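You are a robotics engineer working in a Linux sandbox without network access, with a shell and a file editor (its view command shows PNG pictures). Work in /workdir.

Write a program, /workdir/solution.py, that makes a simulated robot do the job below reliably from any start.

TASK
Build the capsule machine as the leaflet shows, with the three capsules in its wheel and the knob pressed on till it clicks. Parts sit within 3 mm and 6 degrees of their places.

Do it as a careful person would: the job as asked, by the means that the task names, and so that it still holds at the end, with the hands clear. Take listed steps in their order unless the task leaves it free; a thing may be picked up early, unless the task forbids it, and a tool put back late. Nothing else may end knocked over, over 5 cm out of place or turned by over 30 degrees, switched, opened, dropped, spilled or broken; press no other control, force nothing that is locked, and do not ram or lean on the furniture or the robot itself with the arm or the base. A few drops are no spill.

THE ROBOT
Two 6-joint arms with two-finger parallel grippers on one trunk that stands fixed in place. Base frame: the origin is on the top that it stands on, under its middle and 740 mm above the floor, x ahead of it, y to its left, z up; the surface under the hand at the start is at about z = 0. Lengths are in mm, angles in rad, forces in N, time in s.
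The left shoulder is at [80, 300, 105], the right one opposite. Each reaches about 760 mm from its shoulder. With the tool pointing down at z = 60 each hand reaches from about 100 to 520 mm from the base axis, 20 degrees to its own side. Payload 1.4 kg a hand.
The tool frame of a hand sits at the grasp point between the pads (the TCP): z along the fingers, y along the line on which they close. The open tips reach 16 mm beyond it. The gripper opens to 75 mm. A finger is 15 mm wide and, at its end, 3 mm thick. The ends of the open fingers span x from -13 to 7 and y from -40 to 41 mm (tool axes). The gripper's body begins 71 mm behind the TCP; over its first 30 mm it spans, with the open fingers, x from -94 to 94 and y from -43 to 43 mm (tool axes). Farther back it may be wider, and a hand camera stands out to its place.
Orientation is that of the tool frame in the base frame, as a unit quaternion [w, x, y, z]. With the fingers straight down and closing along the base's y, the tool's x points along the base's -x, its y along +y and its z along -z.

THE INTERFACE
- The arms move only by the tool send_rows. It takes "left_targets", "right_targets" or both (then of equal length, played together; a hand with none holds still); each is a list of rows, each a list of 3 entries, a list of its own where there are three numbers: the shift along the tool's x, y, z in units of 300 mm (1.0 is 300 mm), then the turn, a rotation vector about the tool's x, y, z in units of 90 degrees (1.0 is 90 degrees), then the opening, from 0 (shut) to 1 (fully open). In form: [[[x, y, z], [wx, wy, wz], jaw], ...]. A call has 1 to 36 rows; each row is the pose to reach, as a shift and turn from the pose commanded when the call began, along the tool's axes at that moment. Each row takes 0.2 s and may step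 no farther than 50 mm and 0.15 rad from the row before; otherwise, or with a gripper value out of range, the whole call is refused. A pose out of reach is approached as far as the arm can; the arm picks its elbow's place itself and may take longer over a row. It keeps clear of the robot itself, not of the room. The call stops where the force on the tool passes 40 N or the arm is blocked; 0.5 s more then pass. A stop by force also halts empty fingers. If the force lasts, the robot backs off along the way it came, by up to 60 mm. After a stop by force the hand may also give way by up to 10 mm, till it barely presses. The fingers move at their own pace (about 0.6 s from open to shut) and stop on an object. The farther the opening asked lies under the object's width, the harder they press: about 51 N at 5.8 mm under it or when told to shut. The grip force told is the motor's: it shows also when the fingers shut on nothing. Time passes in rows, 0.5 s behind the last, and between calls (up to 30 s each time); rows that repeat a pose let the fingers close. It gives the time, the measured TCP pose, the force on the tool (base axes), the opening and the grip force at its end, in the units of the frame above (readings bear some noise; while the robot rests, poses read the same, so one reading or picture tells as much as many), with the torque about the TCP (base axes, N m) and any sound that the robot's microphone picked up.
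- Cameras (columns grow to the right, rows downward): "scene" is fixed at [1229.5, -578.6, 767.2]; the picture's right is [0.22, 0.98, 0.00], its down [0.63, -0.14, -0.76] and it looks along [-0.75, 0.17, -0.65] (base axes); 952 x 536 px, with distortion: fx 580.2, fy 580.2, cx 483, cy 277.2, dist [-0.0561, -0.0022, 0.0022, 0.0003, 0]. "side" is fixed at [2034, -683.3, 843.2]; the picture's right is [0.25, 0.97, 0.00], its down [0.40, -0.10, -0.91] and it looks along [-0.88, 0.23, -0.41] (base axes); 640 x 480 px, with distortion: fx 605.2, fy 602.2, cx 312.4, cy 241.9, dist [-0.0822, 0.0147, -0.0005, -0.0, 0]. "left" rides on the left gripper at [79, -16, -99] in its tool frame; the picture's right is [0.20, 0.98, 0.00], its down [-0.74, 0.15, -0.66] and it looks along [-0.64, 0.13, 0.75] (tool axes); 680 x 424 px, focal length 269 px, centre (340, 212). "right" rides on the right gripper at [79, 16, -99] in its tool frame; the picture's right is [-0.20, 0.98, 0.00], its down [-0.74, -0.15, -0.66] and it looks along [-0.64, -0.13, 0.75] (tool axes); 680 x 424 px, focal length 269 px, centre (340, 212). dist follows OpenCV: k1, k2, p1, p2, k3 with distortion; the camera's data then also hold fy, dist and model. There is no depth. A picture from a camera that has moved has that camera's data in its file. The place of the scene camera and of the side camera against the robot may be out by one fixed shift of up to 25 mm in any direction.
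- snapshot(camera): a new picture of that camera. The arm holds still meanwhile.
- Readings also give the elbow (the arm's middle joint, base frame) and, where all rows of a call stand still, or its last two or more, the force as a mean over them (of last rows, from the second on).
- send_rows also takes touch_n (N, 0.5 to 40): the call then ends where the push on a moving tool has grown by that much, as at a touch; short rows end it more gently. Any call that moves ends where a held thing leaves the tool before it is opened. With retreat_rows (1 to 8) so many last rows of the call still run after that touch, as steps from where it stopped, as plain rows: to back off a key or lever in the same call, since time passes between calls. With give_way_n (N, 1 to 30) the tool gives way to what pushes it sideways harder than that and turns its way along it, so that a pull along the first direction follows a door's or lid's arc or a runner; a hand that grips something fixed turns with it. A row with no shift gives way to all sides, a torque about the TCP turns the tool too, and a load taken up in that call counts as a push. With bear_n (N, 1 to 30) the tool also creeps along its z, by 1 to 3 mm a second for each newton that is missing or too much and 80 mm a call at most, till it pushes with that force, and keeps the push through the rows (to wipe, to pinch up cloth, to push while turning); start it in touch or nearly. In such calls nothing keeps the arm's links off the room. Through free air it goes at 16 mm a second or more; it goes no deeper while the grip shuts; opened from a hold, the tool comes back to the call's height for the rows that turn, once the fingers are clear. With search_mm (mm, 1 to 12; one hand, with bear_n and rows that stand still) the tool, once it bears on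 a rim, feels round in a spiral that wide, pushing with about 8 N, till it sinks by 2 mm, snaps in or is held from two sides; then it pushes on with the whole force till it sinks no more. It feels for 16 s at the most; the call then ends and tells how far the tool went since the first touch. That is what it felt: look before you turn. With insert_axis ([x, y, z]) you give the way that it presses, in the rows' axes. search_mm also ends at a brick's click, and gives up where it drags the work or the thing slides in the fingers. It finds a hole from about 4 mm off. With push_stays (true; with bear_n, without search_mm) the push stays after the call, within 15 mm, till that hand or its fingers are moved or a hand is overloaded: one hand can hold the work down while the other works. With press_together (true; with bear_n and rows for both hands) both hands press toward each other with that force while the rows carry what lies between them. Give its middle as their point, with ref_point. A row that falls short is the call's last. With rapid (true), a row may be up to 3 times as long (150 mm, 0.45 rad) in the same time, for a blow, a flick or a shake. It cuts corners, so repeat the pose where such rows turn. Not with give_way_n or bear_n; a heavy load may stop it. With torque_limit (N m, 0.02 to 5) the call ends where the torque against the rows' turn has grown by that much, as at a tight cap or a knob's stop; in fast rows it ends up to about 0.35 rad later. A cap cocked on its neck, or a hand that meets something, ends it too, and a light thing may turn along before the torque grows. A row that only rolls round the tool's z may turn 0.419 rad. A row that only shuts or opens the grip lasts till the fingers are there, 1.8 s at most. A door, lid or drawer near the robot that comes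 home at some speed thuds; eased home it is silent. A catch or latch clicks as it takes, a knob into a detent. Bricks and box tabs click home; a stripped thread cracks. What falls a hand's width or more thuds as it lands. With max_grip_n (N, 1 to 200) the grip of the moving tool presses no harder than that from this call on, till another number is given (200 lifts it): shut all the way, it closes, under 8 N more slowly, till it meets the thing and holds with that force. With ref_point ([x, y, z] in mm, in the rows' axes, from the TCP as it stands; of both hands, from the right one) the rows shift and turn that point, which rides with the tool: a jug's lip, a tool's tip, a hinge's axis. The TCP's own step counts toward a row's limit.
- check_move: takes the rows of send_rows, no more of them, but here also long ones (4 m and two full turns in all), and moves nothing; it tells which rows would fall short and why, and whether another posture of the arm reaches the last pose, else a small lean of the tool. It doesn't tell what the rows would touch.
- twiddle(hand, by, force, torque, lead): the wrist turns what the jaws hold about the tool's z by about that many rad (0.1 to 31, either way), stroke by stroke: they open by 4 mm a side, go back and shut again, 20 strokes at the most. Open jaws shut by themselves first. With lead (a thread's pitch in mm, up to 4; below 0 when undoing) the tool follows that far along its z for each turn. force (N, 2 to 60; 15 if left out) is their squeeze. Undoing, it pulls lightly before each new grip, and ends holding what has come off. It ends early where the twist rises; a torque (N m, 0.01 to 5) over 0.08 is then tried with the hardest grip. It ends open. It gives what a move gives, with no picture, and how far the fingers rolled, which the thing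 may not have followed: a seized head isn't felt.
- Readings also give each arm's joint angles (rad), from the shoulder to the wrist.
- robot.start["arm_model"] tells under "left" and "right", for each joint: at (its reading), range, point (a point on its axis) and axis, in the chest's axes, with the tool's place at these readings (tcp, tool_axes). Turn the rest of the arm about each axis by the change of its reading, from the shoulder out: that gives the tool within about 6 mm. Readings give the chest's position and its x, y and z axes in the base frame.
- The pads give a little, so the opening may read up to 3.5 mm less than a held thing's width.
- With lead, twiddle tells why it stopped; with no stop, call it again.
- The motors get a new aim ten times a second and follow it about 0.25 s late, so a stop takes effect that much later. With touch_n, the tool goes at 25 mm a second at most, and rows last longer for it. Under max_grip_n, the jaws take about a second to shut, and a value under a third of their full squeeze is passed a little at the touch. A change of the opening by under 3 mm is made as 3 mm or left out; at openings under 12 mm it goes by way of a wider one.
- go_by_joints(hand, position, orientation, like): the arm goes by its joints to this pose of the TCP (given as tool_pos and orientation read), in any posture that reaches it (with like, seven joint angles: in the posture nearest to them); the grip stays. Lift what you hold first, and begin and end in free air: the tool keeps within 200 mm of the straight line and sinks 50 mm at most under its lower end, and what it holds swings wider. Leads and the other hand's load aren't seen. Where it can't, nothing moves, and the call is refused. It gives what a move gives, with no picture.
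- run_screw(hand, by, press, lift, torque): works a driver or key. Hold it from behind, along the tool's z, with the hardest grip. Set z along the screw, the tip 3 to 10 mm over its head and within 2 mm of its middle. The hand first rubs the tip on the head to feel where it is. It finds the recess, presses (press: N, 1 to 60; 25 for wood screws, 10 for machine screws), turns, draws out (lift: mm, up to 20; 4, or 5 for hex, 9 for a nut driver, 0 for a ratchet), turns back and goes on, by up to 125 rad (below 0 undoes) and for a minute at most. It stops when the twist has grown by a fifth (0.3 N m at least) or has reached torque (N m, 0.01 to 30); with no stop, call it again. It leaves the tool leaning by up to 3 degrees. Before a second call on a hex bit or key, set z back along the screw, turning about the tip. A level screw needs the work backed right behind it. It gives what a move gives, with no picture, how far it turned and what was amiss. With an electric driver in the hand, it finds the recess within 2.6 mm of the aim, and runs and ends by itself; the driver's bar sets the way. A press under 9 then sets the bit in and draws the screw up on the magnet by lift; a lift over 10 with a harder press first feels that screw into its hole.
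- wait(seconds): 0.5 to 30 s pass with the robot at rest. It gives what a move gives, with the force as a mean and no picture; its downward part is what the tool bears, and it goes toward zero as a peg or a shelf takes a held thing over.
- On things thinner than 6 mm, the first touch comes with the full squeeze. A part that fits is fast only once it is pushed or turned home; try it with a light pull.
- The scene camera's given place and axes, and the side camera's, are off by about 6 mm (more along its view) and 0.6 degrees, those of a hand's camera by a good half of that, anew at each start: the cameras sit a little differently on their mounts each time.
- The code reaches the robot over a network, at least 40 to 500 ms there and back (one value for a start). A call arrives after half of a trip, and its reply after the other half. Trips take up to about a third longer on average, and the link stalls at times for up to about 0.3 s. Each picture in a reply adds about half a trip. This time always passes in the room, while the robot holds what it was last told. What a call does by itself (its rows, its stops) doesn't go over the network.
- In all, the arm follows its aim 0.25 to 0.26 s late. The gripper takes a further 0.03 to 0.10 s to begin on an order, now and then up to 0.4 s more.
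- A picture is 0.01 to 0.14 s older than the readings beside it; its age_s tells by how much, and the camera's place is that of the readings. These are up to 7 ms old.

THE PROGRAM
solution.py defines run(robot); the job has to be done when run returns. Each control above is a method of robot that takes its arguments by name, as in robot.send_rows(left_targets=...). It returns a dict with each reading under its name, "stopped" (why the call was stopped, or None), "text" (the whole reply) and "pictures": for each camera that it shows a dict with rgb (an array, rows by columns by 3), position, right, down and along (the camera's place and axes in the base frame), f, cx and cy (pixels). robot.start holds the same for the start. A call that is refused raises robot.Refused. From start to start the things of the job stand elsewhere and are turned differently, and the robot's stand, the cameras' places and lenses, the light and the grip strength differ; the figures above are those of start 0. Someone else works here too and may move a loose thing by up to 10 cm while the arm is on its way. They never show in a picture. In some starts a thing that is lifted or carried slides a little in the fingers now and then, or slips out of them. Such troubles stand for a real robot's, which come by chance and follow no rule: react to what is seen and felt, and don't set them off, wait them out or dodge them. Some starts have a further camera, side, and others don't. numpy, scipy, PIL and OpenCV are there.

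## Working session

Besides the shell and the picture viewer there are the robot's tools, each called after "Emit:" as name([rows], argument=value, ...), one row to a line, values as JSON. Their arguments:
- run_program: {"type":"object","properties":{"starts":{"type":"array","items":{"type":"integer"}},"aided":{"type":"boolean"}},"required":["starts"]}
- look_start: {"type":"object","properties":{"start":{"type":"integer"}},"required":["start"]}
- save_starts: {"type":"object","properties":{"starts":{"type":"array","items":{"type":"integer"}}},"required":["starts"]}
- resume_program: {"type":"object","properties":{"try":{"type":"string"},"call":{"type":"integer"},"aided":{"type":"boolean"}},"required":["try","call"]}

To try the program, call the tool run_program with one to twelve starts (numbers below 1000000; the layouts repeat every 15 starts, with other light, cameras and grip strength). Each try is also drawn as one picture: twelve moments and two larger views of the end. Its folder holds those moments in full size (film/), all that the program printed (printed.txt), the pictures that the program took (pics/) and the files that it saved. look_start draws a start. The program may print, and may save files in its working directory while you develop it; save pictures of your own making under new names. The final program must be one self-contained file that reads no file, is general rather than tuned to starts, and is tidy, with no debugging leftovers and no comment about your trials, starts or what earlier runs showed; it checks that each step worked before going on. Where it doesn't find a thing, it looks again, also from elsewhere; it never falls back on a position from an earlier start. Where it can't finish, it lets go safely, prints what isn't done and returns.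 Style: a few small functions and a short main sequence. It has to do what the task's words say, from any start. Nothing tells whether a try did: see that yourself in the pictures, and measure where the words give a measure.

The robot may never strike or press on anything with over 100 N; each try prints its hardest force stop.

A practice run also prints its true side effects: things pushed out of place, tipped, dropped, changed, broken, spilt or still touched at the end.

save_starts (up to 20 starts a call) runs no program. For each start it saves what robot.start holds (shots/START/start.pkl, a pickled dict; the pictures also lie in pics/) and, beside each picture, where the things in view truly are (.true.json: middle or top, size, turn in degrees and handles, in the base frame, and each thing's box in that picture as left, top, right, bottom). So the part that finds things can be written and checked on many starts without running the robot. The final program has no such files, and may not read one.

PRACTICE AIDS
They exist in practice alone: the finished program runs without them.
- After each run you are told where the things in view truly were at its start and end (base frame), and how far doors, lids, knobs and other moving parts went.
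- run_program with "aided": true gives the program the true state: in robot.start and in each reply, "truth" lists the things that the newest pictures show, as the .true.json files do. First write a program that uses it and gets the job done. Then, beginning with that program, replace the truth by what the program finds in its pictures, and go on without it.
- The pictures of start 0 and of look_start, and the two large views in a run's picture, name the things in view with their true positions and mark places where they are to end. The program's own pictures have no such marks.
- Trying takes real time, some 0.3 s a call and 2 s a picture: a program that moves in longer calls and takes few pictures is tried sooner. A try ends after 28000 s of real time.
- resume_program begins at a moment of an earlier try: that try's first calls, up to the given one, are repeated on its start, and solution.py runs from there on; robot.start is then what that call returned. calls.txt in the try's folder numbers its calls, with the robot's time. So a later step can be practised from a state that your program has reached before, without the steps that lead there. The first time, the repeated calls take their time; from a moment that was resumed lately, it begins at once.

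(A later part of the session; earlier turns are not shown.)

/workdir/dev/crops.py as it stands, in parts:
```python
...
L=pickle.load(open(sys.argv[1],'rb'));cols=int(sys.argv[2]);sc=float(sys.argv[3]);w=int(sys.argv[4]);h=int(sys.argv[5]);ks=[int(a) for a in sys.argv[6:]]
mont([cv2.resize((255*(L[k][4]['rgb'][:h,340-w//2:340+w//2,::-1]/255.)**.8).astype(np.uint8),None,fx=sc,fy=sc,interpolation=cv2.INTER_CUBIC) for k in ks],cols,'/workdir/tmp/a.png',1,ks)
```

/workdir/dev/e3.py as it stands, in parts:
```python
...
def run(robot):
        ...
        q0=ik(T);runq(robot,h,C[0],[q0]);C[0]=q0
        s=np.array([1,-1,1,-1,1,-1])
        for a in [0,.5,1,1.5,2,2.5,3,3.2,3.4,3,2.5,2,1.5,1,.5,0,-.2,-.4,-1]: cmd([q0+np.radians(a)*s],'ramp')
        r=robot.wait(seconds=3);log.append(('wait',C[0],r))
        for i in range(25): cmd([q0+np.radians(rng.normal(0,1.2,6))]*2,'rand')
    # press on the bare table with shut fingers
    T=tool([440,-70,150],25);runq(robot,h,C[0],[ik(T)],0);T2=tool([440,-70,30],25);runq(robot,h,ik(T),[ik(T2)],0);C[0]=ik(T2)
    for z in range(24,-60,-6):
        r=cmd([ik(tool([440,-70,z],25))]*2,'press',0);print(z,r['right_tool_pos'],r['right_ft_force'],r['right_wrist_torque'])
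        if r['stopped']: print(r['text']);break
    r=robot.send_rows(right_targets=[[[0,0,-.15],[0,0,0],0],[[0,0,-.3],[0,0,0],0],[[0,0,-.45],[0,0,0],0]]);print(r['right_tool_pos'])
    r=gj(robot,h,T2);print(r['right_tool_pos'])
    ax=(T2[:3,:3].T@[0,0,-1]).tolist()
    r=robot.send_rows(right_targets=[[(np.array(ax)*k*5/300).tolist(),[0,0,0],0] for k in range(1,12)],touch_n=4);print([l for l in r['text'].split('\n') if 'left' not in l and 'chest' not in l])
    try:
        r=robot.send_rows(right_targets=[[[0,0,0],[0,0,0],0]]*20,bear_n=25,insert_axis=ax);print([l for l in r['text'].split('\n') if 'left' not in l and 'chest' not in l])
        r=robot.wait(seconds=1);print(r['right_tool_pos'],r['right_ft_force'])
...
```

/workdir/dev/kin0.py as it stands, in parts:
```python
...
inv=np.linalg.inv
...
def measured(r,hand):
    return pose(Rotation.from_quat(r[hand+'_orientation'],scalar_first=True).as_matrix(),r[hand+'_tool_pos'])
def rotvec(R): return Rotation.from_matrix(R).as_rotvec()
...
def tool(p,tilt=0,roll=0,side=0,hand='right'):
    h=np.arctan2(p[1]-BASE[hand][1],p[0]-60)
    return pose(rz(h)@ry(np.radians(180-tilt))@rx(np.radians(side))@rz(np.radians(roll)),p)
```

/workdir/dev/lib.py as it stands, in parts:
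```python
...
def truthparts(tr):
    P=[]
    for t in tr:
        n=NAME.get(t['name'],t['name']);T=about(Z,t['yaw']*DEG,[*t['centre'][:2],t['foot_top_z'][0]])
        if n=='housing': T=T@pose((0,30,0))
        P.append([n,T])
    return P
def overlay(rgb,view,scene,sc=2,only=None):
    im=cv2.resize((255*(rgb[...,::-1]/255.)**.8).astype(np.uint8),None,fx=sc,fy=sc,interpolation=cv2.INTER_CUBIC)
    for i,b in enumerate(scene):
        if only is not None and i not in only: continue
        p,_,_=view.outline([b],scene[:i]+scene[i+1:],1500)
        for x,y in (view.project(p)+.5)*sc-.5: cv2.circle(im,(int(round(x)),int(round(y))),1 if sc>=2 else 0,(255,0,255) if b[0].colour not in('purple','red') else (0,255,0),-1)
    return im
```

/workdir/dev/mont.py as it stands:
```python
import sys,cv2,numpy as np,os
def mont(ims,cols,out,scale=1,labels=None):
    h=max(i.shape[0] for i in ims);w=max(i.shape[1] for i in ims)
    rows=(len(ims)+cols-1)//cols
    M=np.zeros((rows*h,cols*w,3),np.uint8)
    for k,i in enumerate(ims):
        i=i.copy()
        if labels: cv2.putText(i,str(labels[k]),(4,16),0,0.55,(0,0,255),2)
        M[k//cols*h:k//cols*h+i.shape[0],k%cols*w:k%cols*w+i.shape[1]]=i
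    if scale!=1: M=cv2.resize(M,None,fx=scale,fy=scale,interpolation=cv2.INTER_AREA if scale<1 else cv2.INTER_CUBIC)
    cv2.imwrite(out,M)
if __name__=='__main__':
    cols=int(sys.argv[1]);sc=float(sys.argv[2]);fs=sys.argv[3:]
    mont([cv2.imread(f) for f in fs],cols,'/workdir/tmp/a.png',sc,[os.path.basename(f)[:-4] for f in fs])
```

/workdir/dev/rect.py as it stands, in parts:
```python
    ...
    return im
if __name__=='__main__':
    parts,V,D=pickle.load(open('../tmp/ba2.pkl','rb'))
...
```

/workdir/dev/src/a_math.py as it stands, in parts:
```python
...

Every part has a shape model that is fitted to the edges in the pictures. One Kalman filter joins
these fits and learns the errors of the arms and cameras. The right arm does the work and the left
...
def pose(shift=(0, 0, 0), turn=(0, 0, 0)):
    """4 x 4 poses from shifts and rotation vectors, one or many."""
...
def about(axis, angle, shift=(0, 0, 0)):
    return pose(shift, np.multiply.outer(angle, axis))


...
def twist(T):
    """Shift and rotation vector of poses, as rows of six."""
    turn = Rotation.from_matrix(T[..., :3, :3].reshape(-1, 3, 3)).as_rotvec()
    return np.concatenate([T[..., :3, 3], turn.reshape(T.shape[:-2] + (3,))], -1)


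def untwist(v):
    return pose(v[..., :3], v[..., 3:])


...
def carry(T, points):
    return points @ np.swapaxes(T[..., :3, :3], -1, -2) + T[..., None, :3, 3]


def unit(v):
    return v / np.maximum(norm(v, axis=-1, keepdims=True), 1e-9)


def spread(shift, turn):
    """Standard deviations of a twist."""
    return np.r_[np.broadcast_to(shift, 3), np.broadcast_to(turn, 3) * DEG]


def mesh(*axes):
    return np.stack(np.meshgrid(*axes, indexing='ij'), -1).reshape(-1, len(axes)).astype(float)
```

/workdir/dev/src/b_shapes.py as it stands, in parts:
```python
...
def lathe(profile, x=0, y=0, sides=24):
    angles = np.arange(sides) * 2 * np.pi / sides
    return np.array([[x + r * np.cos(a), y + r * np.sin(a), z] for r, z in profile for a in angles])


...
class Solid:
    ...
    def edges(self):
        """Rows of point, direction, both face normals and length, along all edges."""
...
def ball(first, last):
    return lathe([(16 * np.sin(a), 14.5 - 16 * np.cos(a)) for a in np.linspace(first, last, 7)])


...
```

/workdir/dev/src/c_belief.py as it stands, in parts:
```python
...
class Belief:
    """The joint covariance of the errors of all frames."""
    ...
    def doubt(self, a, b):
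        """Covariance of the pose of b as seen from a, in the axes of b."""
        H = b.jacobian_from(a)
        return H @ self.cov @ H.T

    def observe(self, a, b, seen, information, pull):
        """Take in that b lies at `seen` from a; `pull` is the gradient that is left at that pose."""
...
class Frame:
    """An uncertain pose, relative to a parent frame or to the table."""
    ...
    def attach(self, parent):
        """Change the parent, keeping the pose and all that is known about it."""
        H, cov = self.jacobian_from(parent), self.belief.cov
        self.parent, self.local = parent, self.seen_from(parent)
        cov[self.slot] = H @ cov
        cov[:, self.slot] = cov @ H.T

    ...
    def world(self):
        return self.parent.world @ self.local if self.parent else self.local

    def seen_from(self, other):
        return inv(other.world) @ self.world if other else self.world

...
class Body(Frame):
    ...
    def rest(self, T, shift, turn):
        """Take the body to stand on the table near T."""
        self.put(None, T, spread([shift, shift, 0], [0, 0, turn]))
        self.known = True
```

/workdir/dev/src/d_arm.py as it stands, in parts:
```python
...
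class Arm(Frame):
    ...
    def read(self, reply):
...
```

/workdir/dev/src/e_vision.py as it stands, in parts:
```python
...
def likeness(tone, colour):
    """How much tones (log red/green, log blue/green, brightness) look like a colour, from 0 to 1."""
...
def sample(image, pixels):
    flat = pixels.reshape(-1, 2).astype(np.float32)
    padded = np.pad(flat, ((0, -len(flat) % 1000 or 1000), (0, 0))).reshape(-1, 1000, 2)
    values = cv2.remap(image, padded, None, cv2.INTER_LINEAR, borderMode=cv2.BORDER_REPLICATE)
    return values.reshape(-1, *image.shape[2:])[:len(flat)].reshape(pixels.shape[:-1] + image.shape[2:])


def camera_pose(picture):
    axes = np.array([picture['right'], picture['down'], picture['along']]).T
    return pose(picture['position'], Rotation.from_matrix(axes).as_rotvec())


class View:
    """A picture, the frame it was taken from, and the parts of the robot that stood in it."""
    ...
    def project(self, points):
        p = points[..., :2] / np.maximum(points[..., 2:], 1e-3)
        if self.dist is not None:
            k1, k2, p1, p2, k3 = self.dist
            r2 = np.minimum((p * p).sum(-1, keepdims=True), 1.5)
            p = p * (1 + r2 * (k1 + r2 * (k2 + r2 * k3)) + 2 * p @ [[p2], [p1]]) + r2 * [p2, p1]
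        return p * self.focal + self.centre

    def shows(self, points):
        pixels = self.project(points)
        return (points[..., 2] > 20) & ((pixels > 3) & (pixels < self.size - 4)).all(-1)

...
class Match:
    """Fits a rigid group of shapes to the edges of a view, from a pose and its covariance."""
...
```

```bash
cd /workdir/dev/src
cat > f_scene.py <<'E'


# ---------------------------------------------------------------- the things on the table

TABLE, TABLE_HALF = about(Z, -44.5 * DEG, (295, -334, 0)), np.array([660, 365])
COUNTS = dict(housing=1, deck=1, wheel=1, lid=1, leaflet=1, ramp=1, knob=1, cup=1, capsule=3, rack=1, post=4, pane=4)
PERIOD = dict(lid=90, wheel=90, post=90, rack=180, pane=180, knob=0, capsule=0)
LOOK_ALIKES = dict(deck=QUARTERS, cup=QUARTERS, ramp=QUARTERS[::2], post=QUARTERS[:3] / 3)
GOOD = 0.5


def table_grid(step, margin=0):
    half = TABLE_HALF - margin
    spots = carry(TABLE, mesh(np.arange(-half[0], half[0], step), np.arange(-half[1], half[1], step), [0]))
    return spots[(spots[:, 0] > -170) & (norm(spots - [60, -300, 0], axis=1) < 900)]


def probes(kind):
    """Points that show a thing's colour, and points around it that should not."""
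    shape = SHAPES[kind]
    solids = [s for s in shape.solids if s.colour == shape.colour]
    weights = np.array([np.sort(s.half)[1:].prod() for s in solids])
    inside = []
    for k in np.searchsorted(np.cumsum(weights), np.linspace(0, weights.sum(), 62)[1:-1]):
        rim = np.vstack(list(solids[k].edges()))[:, :3]
        point = rim[RANDOM.integers(len(rim))]
        inside.append(point + unit(solids[k].middle - point) * 2.5)
    ring = mesh((-1, -0.4, 0.4, 1), (-1, -0.4, 0.4, 1), [0])
    return np.array(inside), shape.bounds.middle + ring[np.abs(ring).max(1) == 1] * (shape.bounds.half + 10)


class Scene:
    """All things, both arms and the latest views."""

    def __init__(self, start):
        self.belief = belief = Belief()
        self.arms = {hand: Arm(belief, hand) for hand in ('right', 'left')}
        self.bodies = [Body(belief, kind) for kind, count in COUNTS.items() for _ in range(count)]
        self.housing, self.rack = self.all('housing')[0], self.all('rack')[0]
        self.cameras = dict(scene=Frame(belief, None, camera_pose(start['pictures']['scene']), spread(14, 0.6)))
        for hand, arm in self.arms.items():
            arm.read(start)
            mount = inv(tool_reading(start, hand)) @ camera_pose(start['pictures'][hand])
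            arm.eye.put(arm.tool, mount, spread(3, 0.35))
            self.cameras[hand] = arm.eye
        self.views, self.spare = [], [Frame(belief) for _ in range(8)]

    def all(self, kind):
        return [b for b in self.bodies if b.kind == kind]

    def known(self):
        return [b for b in self.bodies if b.known]

    def group(self, body):
        return [body] + [b for b in self.known() if b.parent is body]

    def new_view(self, camera, picture):
        frame = self.spare.pop() if self.spare else self.views.pop(0).frame
        frame.put(self.cameras[camera], np.eye(4), np.zeros(6))
        frame.attach(None)
        self.views.append(View(picture, frame, self.arms.values()))
        return self.views[-1]

    def match(self, view, body, T=None, doubt=None):
        group = self.group(body)
        others = view.hands + [(b.shape, b.seen_from(view.frame)) for b in self.known() if b not in group]
        return Match(view, [(b.shape, b.seen_from(body)) for b in group], others,
                     body.seen_from(view.frame) if T is None else T,
                     self.belief.doubt(view.frame, body) if doubt is None else doubt)

    def fit(self, view, body):
        """Refine a thing's pose from a view; None if too little of it shows, else whether it is there."""
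        match = self.match(view, body)
        if match.quality > GOOD:
            self.belief.observe(view.frame, body, match.pose, match.information, match.pull)
        return None if match.count < 20 else match.quality > GOOD

    def fit_fingers(self, view, arm):
        first, second = arm.fingers
        group = [(first.shape, np.eye(4)), (second.shape, second.seen_from(first))]
        palm = [(SHAPES['palm'], arm.tool.seen_from(view.frame))]
        match = Match(view, group, palm, first.seen_from(arm.eye), self.belief.doubt(arm.eye, first))
        if match.quality > 0.3:
            self.belief.observe(arm.eye, first, match.pose, match.information, match.pull)
        view.hands = [(shape, first.seen_from(arm.eye) @ T) for shape, T in group] + palm + [
            entry for entry in view.hands if norm(entry[1][:3, 3]) > 160]

    def prominence(self, view, body):
        """About how many pixels across a thing shows."""
        corners = carry(body.seen_from(view.frame), body.shape.edges[::len(body.shape.edges) // 30, :3])
        return view.shows(corners).mean() ** 2 * body.shape.radius * view.focal[0] / norm(corners, axis=1).mean()

    def settle_view(self, view, skip=(), count=3):
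        """Pin a view down by the largest things in it."""
        marks = [b for b in self.known() if b.parent is None and b.shape.colour in HUES and b not in skip]
        for body in sorted(marks, key=lambda b: -self.prominence(view, b))[:count + 2]:
            if count and self.prominence(view, body) > 8 and self.fit(view, body):
                count -= 1

    def evidence(self, view, colour, without):
        """+1 where a view shows the colour, -1 where it does not, 0 where something known is in the way."""
        image = (2 * likeness(view.tone, colour) - 1).astype(np.float32)
        things = [(b.shape, b.seen_from(view.frame)) for b in self.known()
                  if b is not without and b.kind not in ('pane', 'rack')]
        hulls = [carry(T, s.corners) for shape, T in things + view.hands for s in shape.solids]
        hulls += [ball[:3] + lathe([(ball[3], 0)], sides=12) for ball in view.balls]
        mask = np.zeros(image.shape, np.uint8)
        for points in hulls:
            if points[:, 2].min() > 5:
                pixels = np.clip(np.rint(view.project(points)), -3000, 3000).astype(np.int32)
                cv2.fillConvexPoly(mask, cv2.convexHull(pixels), 1)
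        image[cv2.dilate(mask, np.ones((3, 3), np.uint8)) > 0] = 0
        return cv2.GaussianBlur(image, (0, 0), 1)

    def candidates(self, body, views):
        """The likeliest poses of a thing anywhere on the table."""
        inside, around = probes(body.kind)
        colour = body.shape.colour
        images = [self.evidence(view, colour, body) for view in views]
        step = np.clip(body.shape.bounds.half[0] / 6, 5, 20)

        def seen(view, image, points):
            points = carry(inv(view.frame.world), points)
            return sample(image, view.project(points)) * view.shows(points)

        def rate(poses):
            return sum(seen(view, image, carry(poses, inside)).mean(1)
                       - np.maximum(seen(view, image, carry(poses, around)), 0).mean(1)
                       for view, image in zip(views, images))

        spots = table_grid(step)
        rough = sum(np.maximum(seen(view, image, spots[:, None] + inside[::8]), -0.15).mean(1)
                    for view, image in zip(views, images))
        spots = spots[np.argsort(-rough)[:250]]
        period = PERIOD.get(body.kind, 360) * DEG
        poses = about(Z, np.arange(0, period or 1e-3, 20 * DEG), spots[:, None]).reshape(-1, 4, 4)
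        ratings = np.concatenate([rate(part) for part in np.array_split(poses, 1 + len(poses) // 1000)])
        for _ in range(3):
            best = poses[ratings.argmax()]
            for scale in (0.7, 0.4, 0.2):
                near = best @ untwist(RANDOM.normal(size=(150, 6)) * spread([step, step, 0], [0, 0, 15]) * scale)
                best = near[rate(near).argmax()]
            ratings[norm(poses[:, :3, 3] - best[:3, 3], axis=1) < body.shape.bounds.half[0] + 8] = -9
            if rate(best[None])[0] > 0.1:
                yield best

    def try_poses(self, view, body, poses, sigma):
        """The best match among several poses of a thing, and the pose that it began from."""
        matches = []
        for T in poses:
            body.put(None, T, sigma)
            matches.append((self.match(view, body), T))
        return max(matches, key=lambda m: m[0].score if m[0].count >= 20 else -9)

    def find(self, body, views):
        """Search the whole table for a thing."""
        body.known = False
        sigma = spread([5, 5, 0], [0, 0, 10 if PERIOD.get(body.kind, 1) else 0])
        for T in self.candidates(body, views):
            body.put(None, T, sigma)
            ranked = sorted(views, key=lambda v: -self.prominence(v, body))
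            for view in ranked[:3]:
                match, best = self.try_poses(view, body, T @ about(Z, LOOK_ALIKES.get(body.kind, [0])), sigma)
                if match.score > GOOD:
                    body.put(None, best, sigma)
                    body.known = True
                    self.belief.observe(view.frame, body, match.pose, match.information, match.pull)
                    for other in ranked[:3]:
                        if other is not view:
                            self.fit(other, body)
                    return True
        return False


def tool_reading(reply, hand):
    return pose(reply[hand + '_tool_pos'],
                Rotation.from_quat(np.roll(reply[hand + '_orientation'], -1)).as_rotvec())
E
cd /workdir; cat > dev/t1.py <<'E'
exec(open('/workdir/dev/lib.py').read())
def load(s):
    st=pickle.load(open(f'/workdir/shots/{s}/start.pkl','rb'))
    tr=truthparts(json.load(open(f'/workdir/shots/{s}/pics/000_scene.true.json'))['things'])
    return st,tr
def errs(sc,tr):
    B=[b for b in sc.known() if b.kind in('housing','deck','wheel')]
    A=np.array([b.world[:2,3] for b in B]);Tt=np.array([[T for n,T in tr if n==b.kind][0][:2,3] for b in B])
    a,b=A-A.mean(0),Tt-Tt.mean(0);ang=np.arctan2((a[:,0]*b[:,1]-a[:,1]*b[:,0]).sum(),(a*b).sum())
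    G=pose([*Tt.mean(0),0])@about(Z,ang)@pose([*-A.mean(0),0]);o={}
    for b in sc.known():
        c=[twist(inv(T)@G@b.world) for n,T in tr if n==b.kind]
        if c:
            e=min(c,key=lambda e:norm(e[:2]));p=PERIOD.get(b.kind,360)
            o[b]=(norm(e[:2]),(e[5]/DEG+p/2)%p-p/2 if p else 0)
    return o,G
if __name__=='__main__':
  ims=[]
  for s in sys.argv[1:]:
    st,tr=load(s);t0=time.time()
    sc=Scene(st);v=sc.new_view('scene',st['pictures']['scene']);miss=[]
    for b in sc.bodies:
        if b.kind in('pane',): continue
        if not sc.find(b,[v]): miss.append(b.kind)
    o,G=errs(sc,tr)
    print(s,'%.1fs'%(time.time()-t0),'miss',miss,' '.join('%s %.0f/%.0f q%.2f'%(b.kind[:4],*o.get(b,(0,0)),sc.match(v,b).quality) for b in sc.known()))
    ims.append(overlay(st['pictures']['scene']['rgb'],v,[(b.shape,b.seen_from(v.frame)) for b in sc.known()]+v.hands,1))
  mont(ims[:4],2,'/workdir/tmp/a.png')
E
python dev/t1.py 0 16 19 23
```

```text
0 10.3s miss ['leaflet', 'capsule', 'capsule', 'capsule', 'rack', 'post', 'post', 'post', 'post'] hous 2/-0 q0.78 deck 1/0 q0.70 whee 1/-0 q0.70 lid 0/0 q0.86 ramp 5/-0 q0.71 knob 0/0 q0.87 cup 3/-2 q0.76
16 10.1s miss ['housing', 'leaflet', 'capsule', 'capsule', 'capsule', 'rack', 'post', 'post', 'post', 'post'] deck 2/-0 q0.62 whee 2/-0 q0.69 lid 0/0 q0.77 ramp 4/-0 q0.75 knob 0/0 q0.87 cup 6/-1 q0.75
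19 10.4s miss ['housing', 'leaflet', 'capsule', 'capsule', 'capsule', 'rack', 'post', 'post', 'post', 'post'] deck 2/-1 q0.60 whee 2/-1 q0.71 lid 0/0 q0.84 ramp 8/-0 q0.78 knob 0/0 q0.83 cup 6/-1 q0.79
23 10.2s miss ['housing', 'leaflet', 'capsule', 'capsule', 'capsule', 'rack', 'post', 'post', 'post', 'post'] deck 0/-0 q0.72 whee 0/0 q0.69 lid 0/0 q0.81 ramp 2/-1 q0.73 knob 0/0 q0.88 cup 2/-0 q0.78
```

View /workdir/tmp/a.png

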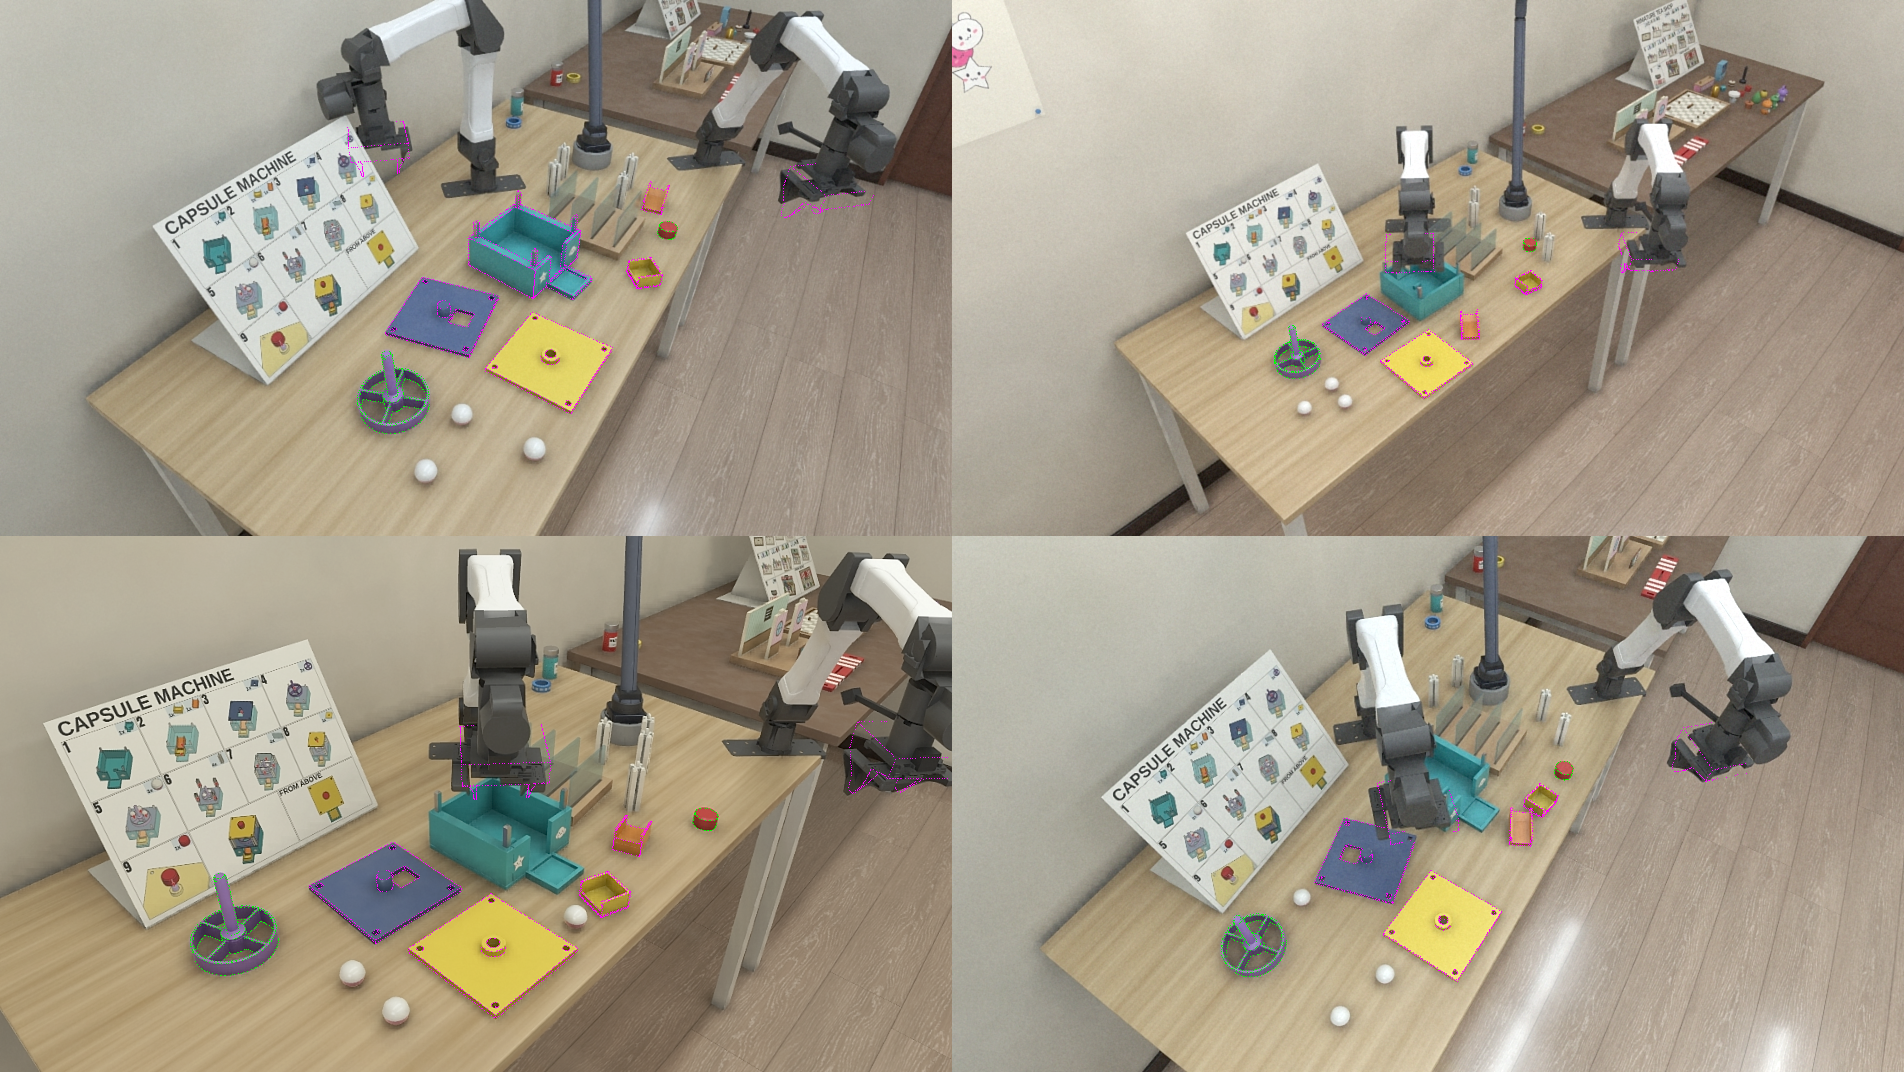

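```bash
cd /workdir; cat > dev/t2.py <<'E'
exec(open('/workdir/dev/t1.py').read().split("if __name__")[0])
def truescene(s):
    st,tr=load(s);sc=Scene(st);v=sc.new_view('scene',st['pictures']['scene'])
    used=[]
    for n,T in tr:
        b=[b for b in sc.all(n) if not b.known][0];b.rest(T,.3,.3)
    for k in('deck','wheel','housing','ramp','cup')*2: sc.fit(v,sc.all(k)[0])
    return st,tr,sc,v
if __name__=='__main__':
  from scipy.optimize import least_squares
  for s in (0,16,19,23,29,5003,21):
    st,tr,sc,v=truescene(s);Ci=inv(v.frame.world);o=''
    for k in('capsule','post'):
        o+=' '+k+str(np.median([sample(v.tone,v.project(carry(Ci@b.world,probes(k)[0]))) for b in sc.all(k)],(0,1)))+'%.2f'%np.mean([likeness(sample(v.tone,v.project(carry(Ci@b.world,probes(k)[0]))),'white') for b in sc.all(k)])+' q'+str(np.array([sc.match(v,b).quality for b in sc.all(k)]))+str([sc.match(v,b).count for b in sc.all(k)])
    print(s,o)
    # leaflet outline
    a,b,br=np.moveaxis(v.tone,-1,0);m=((np.hypot(a-.0,b+.03)<.09)&(br>1.1)).astype(np.uint8)
    cv2.imwrite(f'/workdir/tmp/l{s}.png',np.hstack([m*255,(likeness(v.tone,'white')*255).astype(np.uint8)]))
    if s==0:
        U=np.array([[267,383],[418,246],[372,116],[154,227]])
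    elif s==19: U=np.array([[146,927],[378,804],[309,640],[44,721]])-[0,536]
    elif s==23: U=np.array([[1222,912],[1349,771],[1270,649],[1101,797]])-[952,536]
    elif s==16: U=np.array([[1245,338],[1364,260],[1319,163],[1186,231]])-[952,0]
    else: continue
    f=lambda x:(v.project(carry(Ci@about(Z,x[2],(x[0],x[1],0)),np.array([[-x[3],0,0],[x[3],0,0],[x[3],x[4],x[5]],[-x[3],x[4],x[5]]])))-U).ravel()
    r=least_squares(f,[400,-600,2.4,200,100,250]);print(r.x,r.fun)
  mont([cv2.imread(f'/workdir/tmp/l{s}.png') for s in(0,19,21)],1,'/workdir/tmp/a.png',.9)
E
python dev/t2.py; python -m cProfile -s cumtime dev/t1.py 0 | head -40
```

```text
0  capsule[ 0.01 -0.05  1.51]1.00 q[0.85 0.84 0.85][54, 51, 57] post[ 0.05 -0.13  0.99]0.83 q[0.57 0.63 0.66 0.64][108, 72, 79, 144]
[ 421.12 -633.55    2.34  218.54  116.43  268.89] [-6.25  1.68  5.46  0.35 -5.84 -3.    6.24  0.59]
16  capsule[ 0.01 -0.07  1.83]1.00 q[0.82 0.84 0.84][30, 33, 39] post[ 0.04 -0.15  1.2 ]0.77 q[0.63 0.55 0.6  0.65][106, 91, 89, 44]
[ 381.94 -594.83    2.39  209.55  155.56  259.24] [-0.54  0.02  0.47  0.08 -0.51 -0.25  0.57  0.13]
19  capsule[ 0.   -0.06  1.72]1.00 q[0.85 0.86 0.87][61, 73, 74] post[ 0.05 -0.14  1.2 ]0.84 q[0.58 0.6  0.62 0.63][151, 67, 126, 154]
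[ 407.28 -633.77    2.35  211.14  151.05  261.55] [-0.23 -0.76  0.38  0.91 -0.33 -1.35  0.21  1.1 ]
23  capsule[ 0.02 -0.06  1.51]1.00 q[0.88 0.87 0.89][44, 42, 45] post[ 0.07 -0.14  0.99]0.76 q[0.64 0.72 0.67 0.53][134, 125, 120, 106]
[ 325.73 -523.53    2.38  205.58  148.68  267.39] [ 0.13  2.32 -0.88 -1.79  0.39  1.53  0.2  -1.91]
29  capsule[ 0.01 -0.05  1.51]1.00 q[0.81 0.81 0.85][53, 58, 59] post[ 0.04 -0.12  0.89]0.82 q[0.65 0.65 0.65 0.57][126, 125, 137, 131]
5003  capsule[ 0.   -0.06  1.61]1.00 q[0.86 0.83 0.87][52, 49, 52] post[ 0.05 -0.14  0.99]0.80 q[0.72 0.7  0.65 0.63][141, 148, 137, 117]
21  capsule[ 0.01 -0.05  1.49]1.00 q[0.87 0.82 0.8 ][58, 56, 55] post[ 0.05 -0.12  0.97]0.83 q[0.68 0.64 0.68 0.69][131, 128, 123, 153]
0 17.7s miss ['leaflet', 'capsule', 'capsule', 'capsule', 'rack', 'post', 'post', 'post', 'post'] hous 2/-0 q0.78 deck 1/0 q0.70 whee 1/-0 q0.70 lid 0/0 q0.86 ramp 5/-0 q0.71 knob 0/0 q0.87 cup 3/-2 q0.76
         13809464 function calls (13794757 primitive calls) in 19.117 seconds

   Ordered by: cumulative time

   ncalls  tottime  percall  cumtime  percall filename:lineno(function)
    385/1    0.013    0.000   19.119   19.119 {built-in method builtins.exec}
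        1    0.001    0.001   19.118   19.118 t1.py:1(<module>)
       16    0.002    0.000   17.604    1.100 f_scene.py:155(find)
       49    0.014    0.000   16.007    0.327 f_scene.py:115(candidates)
   108360    3.089    0.000   13.586    0.000 b_shapes.py:33(edges)
       16    0.085    0.005   13.519    0.845 f_scene.py:18(probes)
   215406    3.325    0.000    4.720    0.000 _index_tricks_impl.py:344(__getitem__)
   324398    1.274    0.000    2.256    0.000 _linalg.py:2623(norm)
       56    0.005    0.000    2.122    0.038 __init__.py:1(<module>)
      347    0.005    0.000    1.994    0.006 {built-in method builtins.sum}
      392    0.012    0.000    1.827    0.005 f_scene.py:122(seen)
       71    0.001    0.000    1.691    0.024 f_scene.py:64(match)
       71    0.004    0.000    1.657    0.023 e_vision.py:158(__init__)
       33    0.001    0.000    1.552    0.047 f_scene.py:147(try_poses)
     4131    1.047    0.000    1.400    0.000 e_vision.py:72(project)
   108777    0.440    0.000    1.327    0.000 a_math.py:68(unit)
      142    0.017    0.000    1.109    0.008 e_vision.py:168(linearise)
   107352    0.583    0.000    1.054    0.000 _shape_base_impl.py:1211(tile)
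      188    0.001    0.000    1.053    0.006 f_scene.py:126(rate)
      376    0.004    0.000    1.050    0.003 f_scene.py:127(<genexpr>)
   107352    0.787    0.000    1.010    0.000 _function_base_impl.py:5289(delete)
       32    0.065    0.002    0.938    0.029 f_scene.py:132(<genexpr>)
      580    0.081    0.000    0.898    0.002 e_vision.py:80(shows)
   122038    0.889    0.000    0.889    0.000 {method 'reduce' of 'numpy.ufunc' objects}
    470/6    0.004    0.000    0.739    0.123 <frozen importlib._bootstrap>:1349(_find_and_load)
    469/6    0.003    0.000    0.738    0.123 <frozen importlib._bootstrap>:1304(_find_and_load_unlocked)
    449/7    0.002    0.000    0.736    0.105 <frozen importlib._bootstrap>:911(_load_unlocked)
    364/7    0.001    0.000    0.736    0.105 <frozen importlib._bootstrap_external>:1017(exec_module)
  1105/14    0.009    0.000    0.734    0.052 <frozen importlib._bootstrap>:480(_call_with_frames_removed)
        1    0.000    0.000    0.725    0.725 a_math.py:1(<module>)
      155    0.069    0.000    0.625    0.004 e_vision.py:103(outline)
   453/45    0.001    0.000    0.580    0.013 {built-in method builtins.__import__}
   107352    0.415    0.000    0.534    0.000 numeric.py:910(outer)
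  2223120    0.485    0.000    0.485    0.000 {built-in method builtins.isinstance}
```

View /workdir/tmp/l19.png

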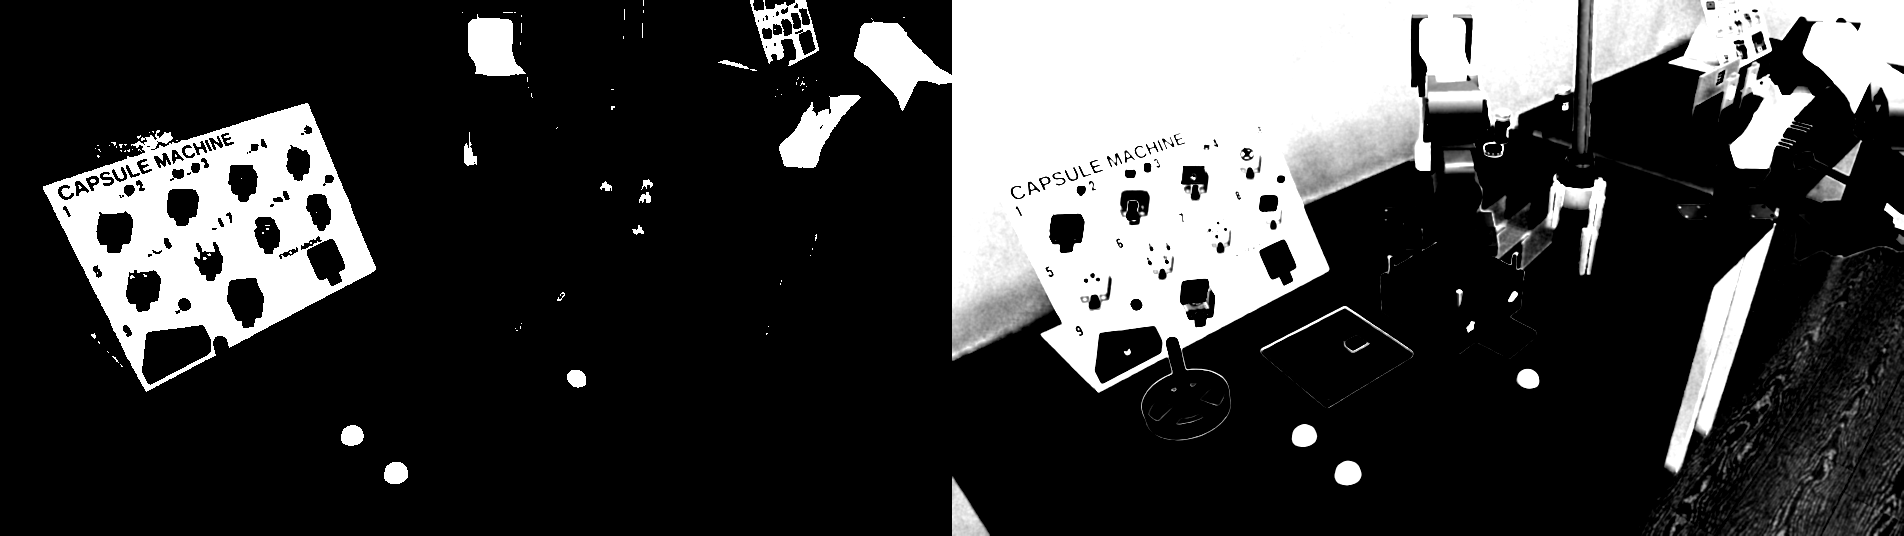

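```bash
cd /workdir; python - <<'E'
exec(open('/workdir/dev/t2.py').read().split("if __name__")[0])
ims=[]
def show(rgb,tone):
    f=lambda x,lo,hi:cv2.applyColorMap((np.clip((x-lo)/(hi-lo),0,1)*255).astype(np.uint8),cv2.COLORMAP_TURBO)
    return [rgb[...,::-1],f(tone[...,0],-.1,.4),f(tone[...,1],-.5,0)]
for s in (0,23):
    st,tr,sc,v=truescene(s);c=v.project(carry(inv(v.frame.world),np.mean([b.world[:3,3] for b in sc.all('pane')],0)[None]+[0,0,30]))[0].astype(int)
    sl=np.s_[c[1]-70:c[1]+72,c[0]-113:c[0]+113]
    ims+=[cv2.resize(i[sl],(680,424),interpolation=cv2.INTER_CUBIC) for i in show(st['pictures']['scene']['rgb'],v.tone)]
L=pickle.load(open('runs/004_start9/log.pkl','rb'))
for k in(17,25):
    v=sc.new_view('right',L[k][4]);ims+=show(L[k][4]['rgb'],v.tone)
mont(ims,3,'tmp/a.png',.9)
E
```

```text
Traceback (most recent call last):
  File "<stdin>", line 1, in <module>
  File "<string>", line 1
    exec(open('/workdir/dev/t1.py').read().split("
                                                 ^
SyntaxError: unterminated string literal (detected at line 1)
```

View /workdir/tmp/a.png

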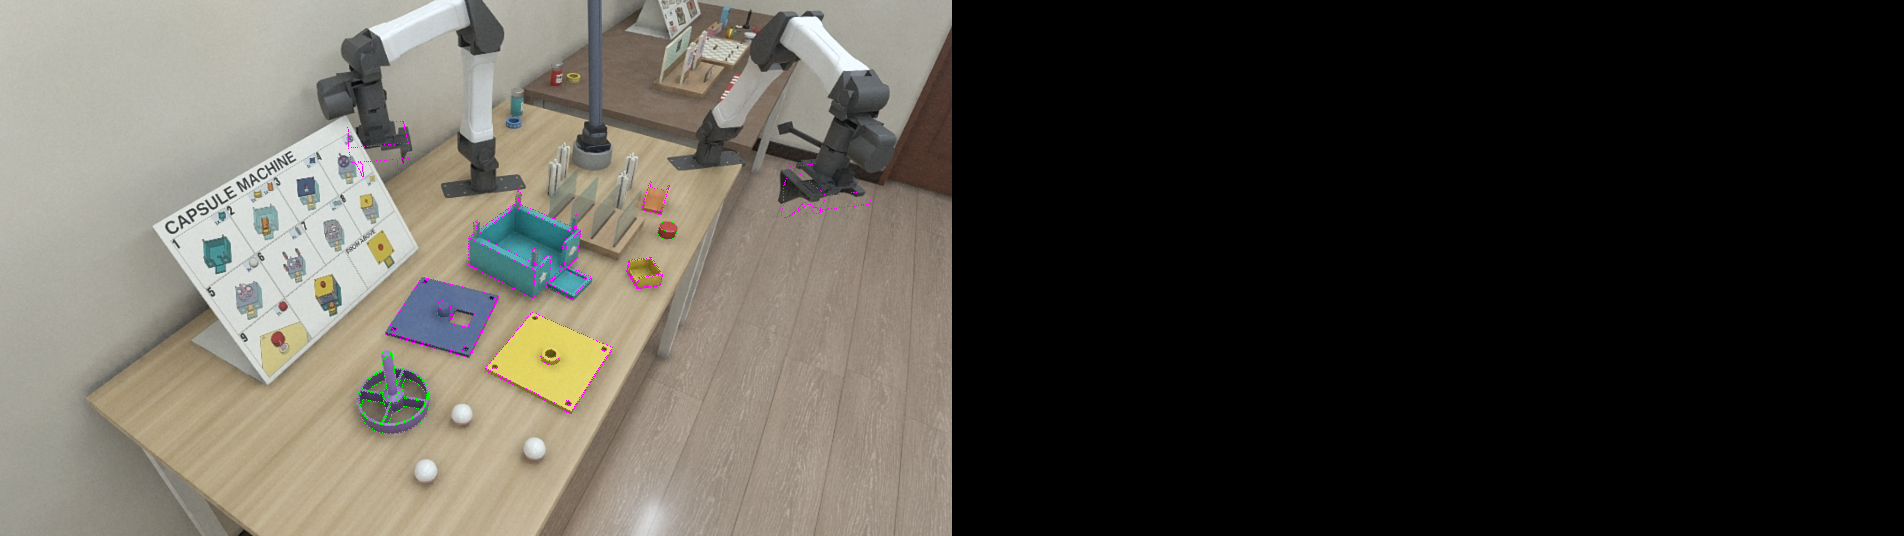

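```bash
cd /workdir; sed -n '2,15p' dev/t1.py >> dev/lib.py; sed -n '2,8p' dev/t2.py >> dev/lib.py; sed -i '2,15d' dev/t1.py; rm dev/t2.py; tail -24 dev/lib.py | cut -c1-100; python - <<'E'
exec(open('/workdir/dev/lib.py').read())
ims=[]
def show(rgb,tone):
    f=lambda x,lo,hi:cv2.applyColorMap((np.clip((x-lo)/(hi-lo),0,1)*255).astype(np.uint8),cv2.COLORMAP_TURBO)
    return [rgb[...,::-1],f(tone[...,0],-.1,.4),f(tone[...,1],-.5,0)]
for s in (0,23):
    st,tr,sc,v=truescene(s);c=v.project(carry(inv(v.frame.world),np.mean([b.world[:3,3] for b in sc.all('pane')],0)[None]+[0,0,30]))[0].astype(int)
    sl=np.s_[c[1]-70:c[1]+72,c[0]-113:c[0]+113]
    ims+=[cv2.resize(i[sl],(680,424),interpolation=cv2.INTER_CUBIC) for i in show(st['pictures']['scene']['rgb'],v.tone)]
L=pickle.load(open('runs/004_start9/log.pkl','rb'))
for k in(17,25):
    v=sc.new_view('right',L[k][4]);ims+=show(L[k][4]['rgb'],v.tone)
mont(ims,3,'tmp/a.png',.8)
E
```

```text
        p,_,_=view.outline([b],scene[:i]+scene[i+1:],1500)
        for x,y in (view.project(p)+.5)*sc-.5: cv2.circle(im,(int(round(x)),int(round(y))),1 if sc>=
    return im
def load(s):
    st=pickle.load(open(f'/workdir/shots/{s}/start.pkl','rb'))
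    tr=truthparts(json.load(open(f'/workdir/shots/{s}/pics/000_scene.true.json'))['things'])
    return st,tr
def errs(sc,tr):
    B=[b for b in sc.known() if b.kind in('housing','deck','wheel')]
    A=np.array([b.world[:2,3] for b in B]);Tt=np.array([[T for n,T in tr if n==b.kind][0][:2,3] for 
    a,b=A-A.mean(0),Tt-Tt.mean(0);ang=np.arctan2((a[:,0]*b[:,1]-a[:,1]*b[:,0]).sum(),(a*b).sum())
    G=pose([*Tt.mean(0),0])@about(Z,ang)@pose([*-A.mean(0),0]);o={}
    for b in sc.known():
        c=[twist(inv(T)@G@b.world) for n,T in tr if n==b.kind]
        if c:
            e=min(c,key=lambda e:norm(e[:2]));p=PERIOD.get(b.kind,360)
            o[b]=(norm(e[:2]),(e[5]/DEG+p/2)%p-p/2 if p else 0)
def truescene(s):
    st,tr=load(s);sc=Scene(st);v=sc.new_view('scene',st['pictures']['scene'])
    used=[]
    for n,T in tr:
        b=[b for b in sc.all(n) if not b.known][0];b.rest(T,.3,.3)
    for k in('deck','wheel','housing','ramp','cup')*2: sc.fit(v,sc.all(k)[0])
    return st,tr,sc,v
```

```bash
cd /workdir; sed -i 's/^def truescene/    return o,G\ndef truescene/' dev/lib.py; sed -i '2d' dev/t1.py; head -5 dev/t1.py
```

```text
exec(open('/workdir/dev/lib.py').read())
if __name__=='__main__':
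  ims=[]
  for s in sys.argv[1:]:
    st,tr=load(s);t0=time.time()
```

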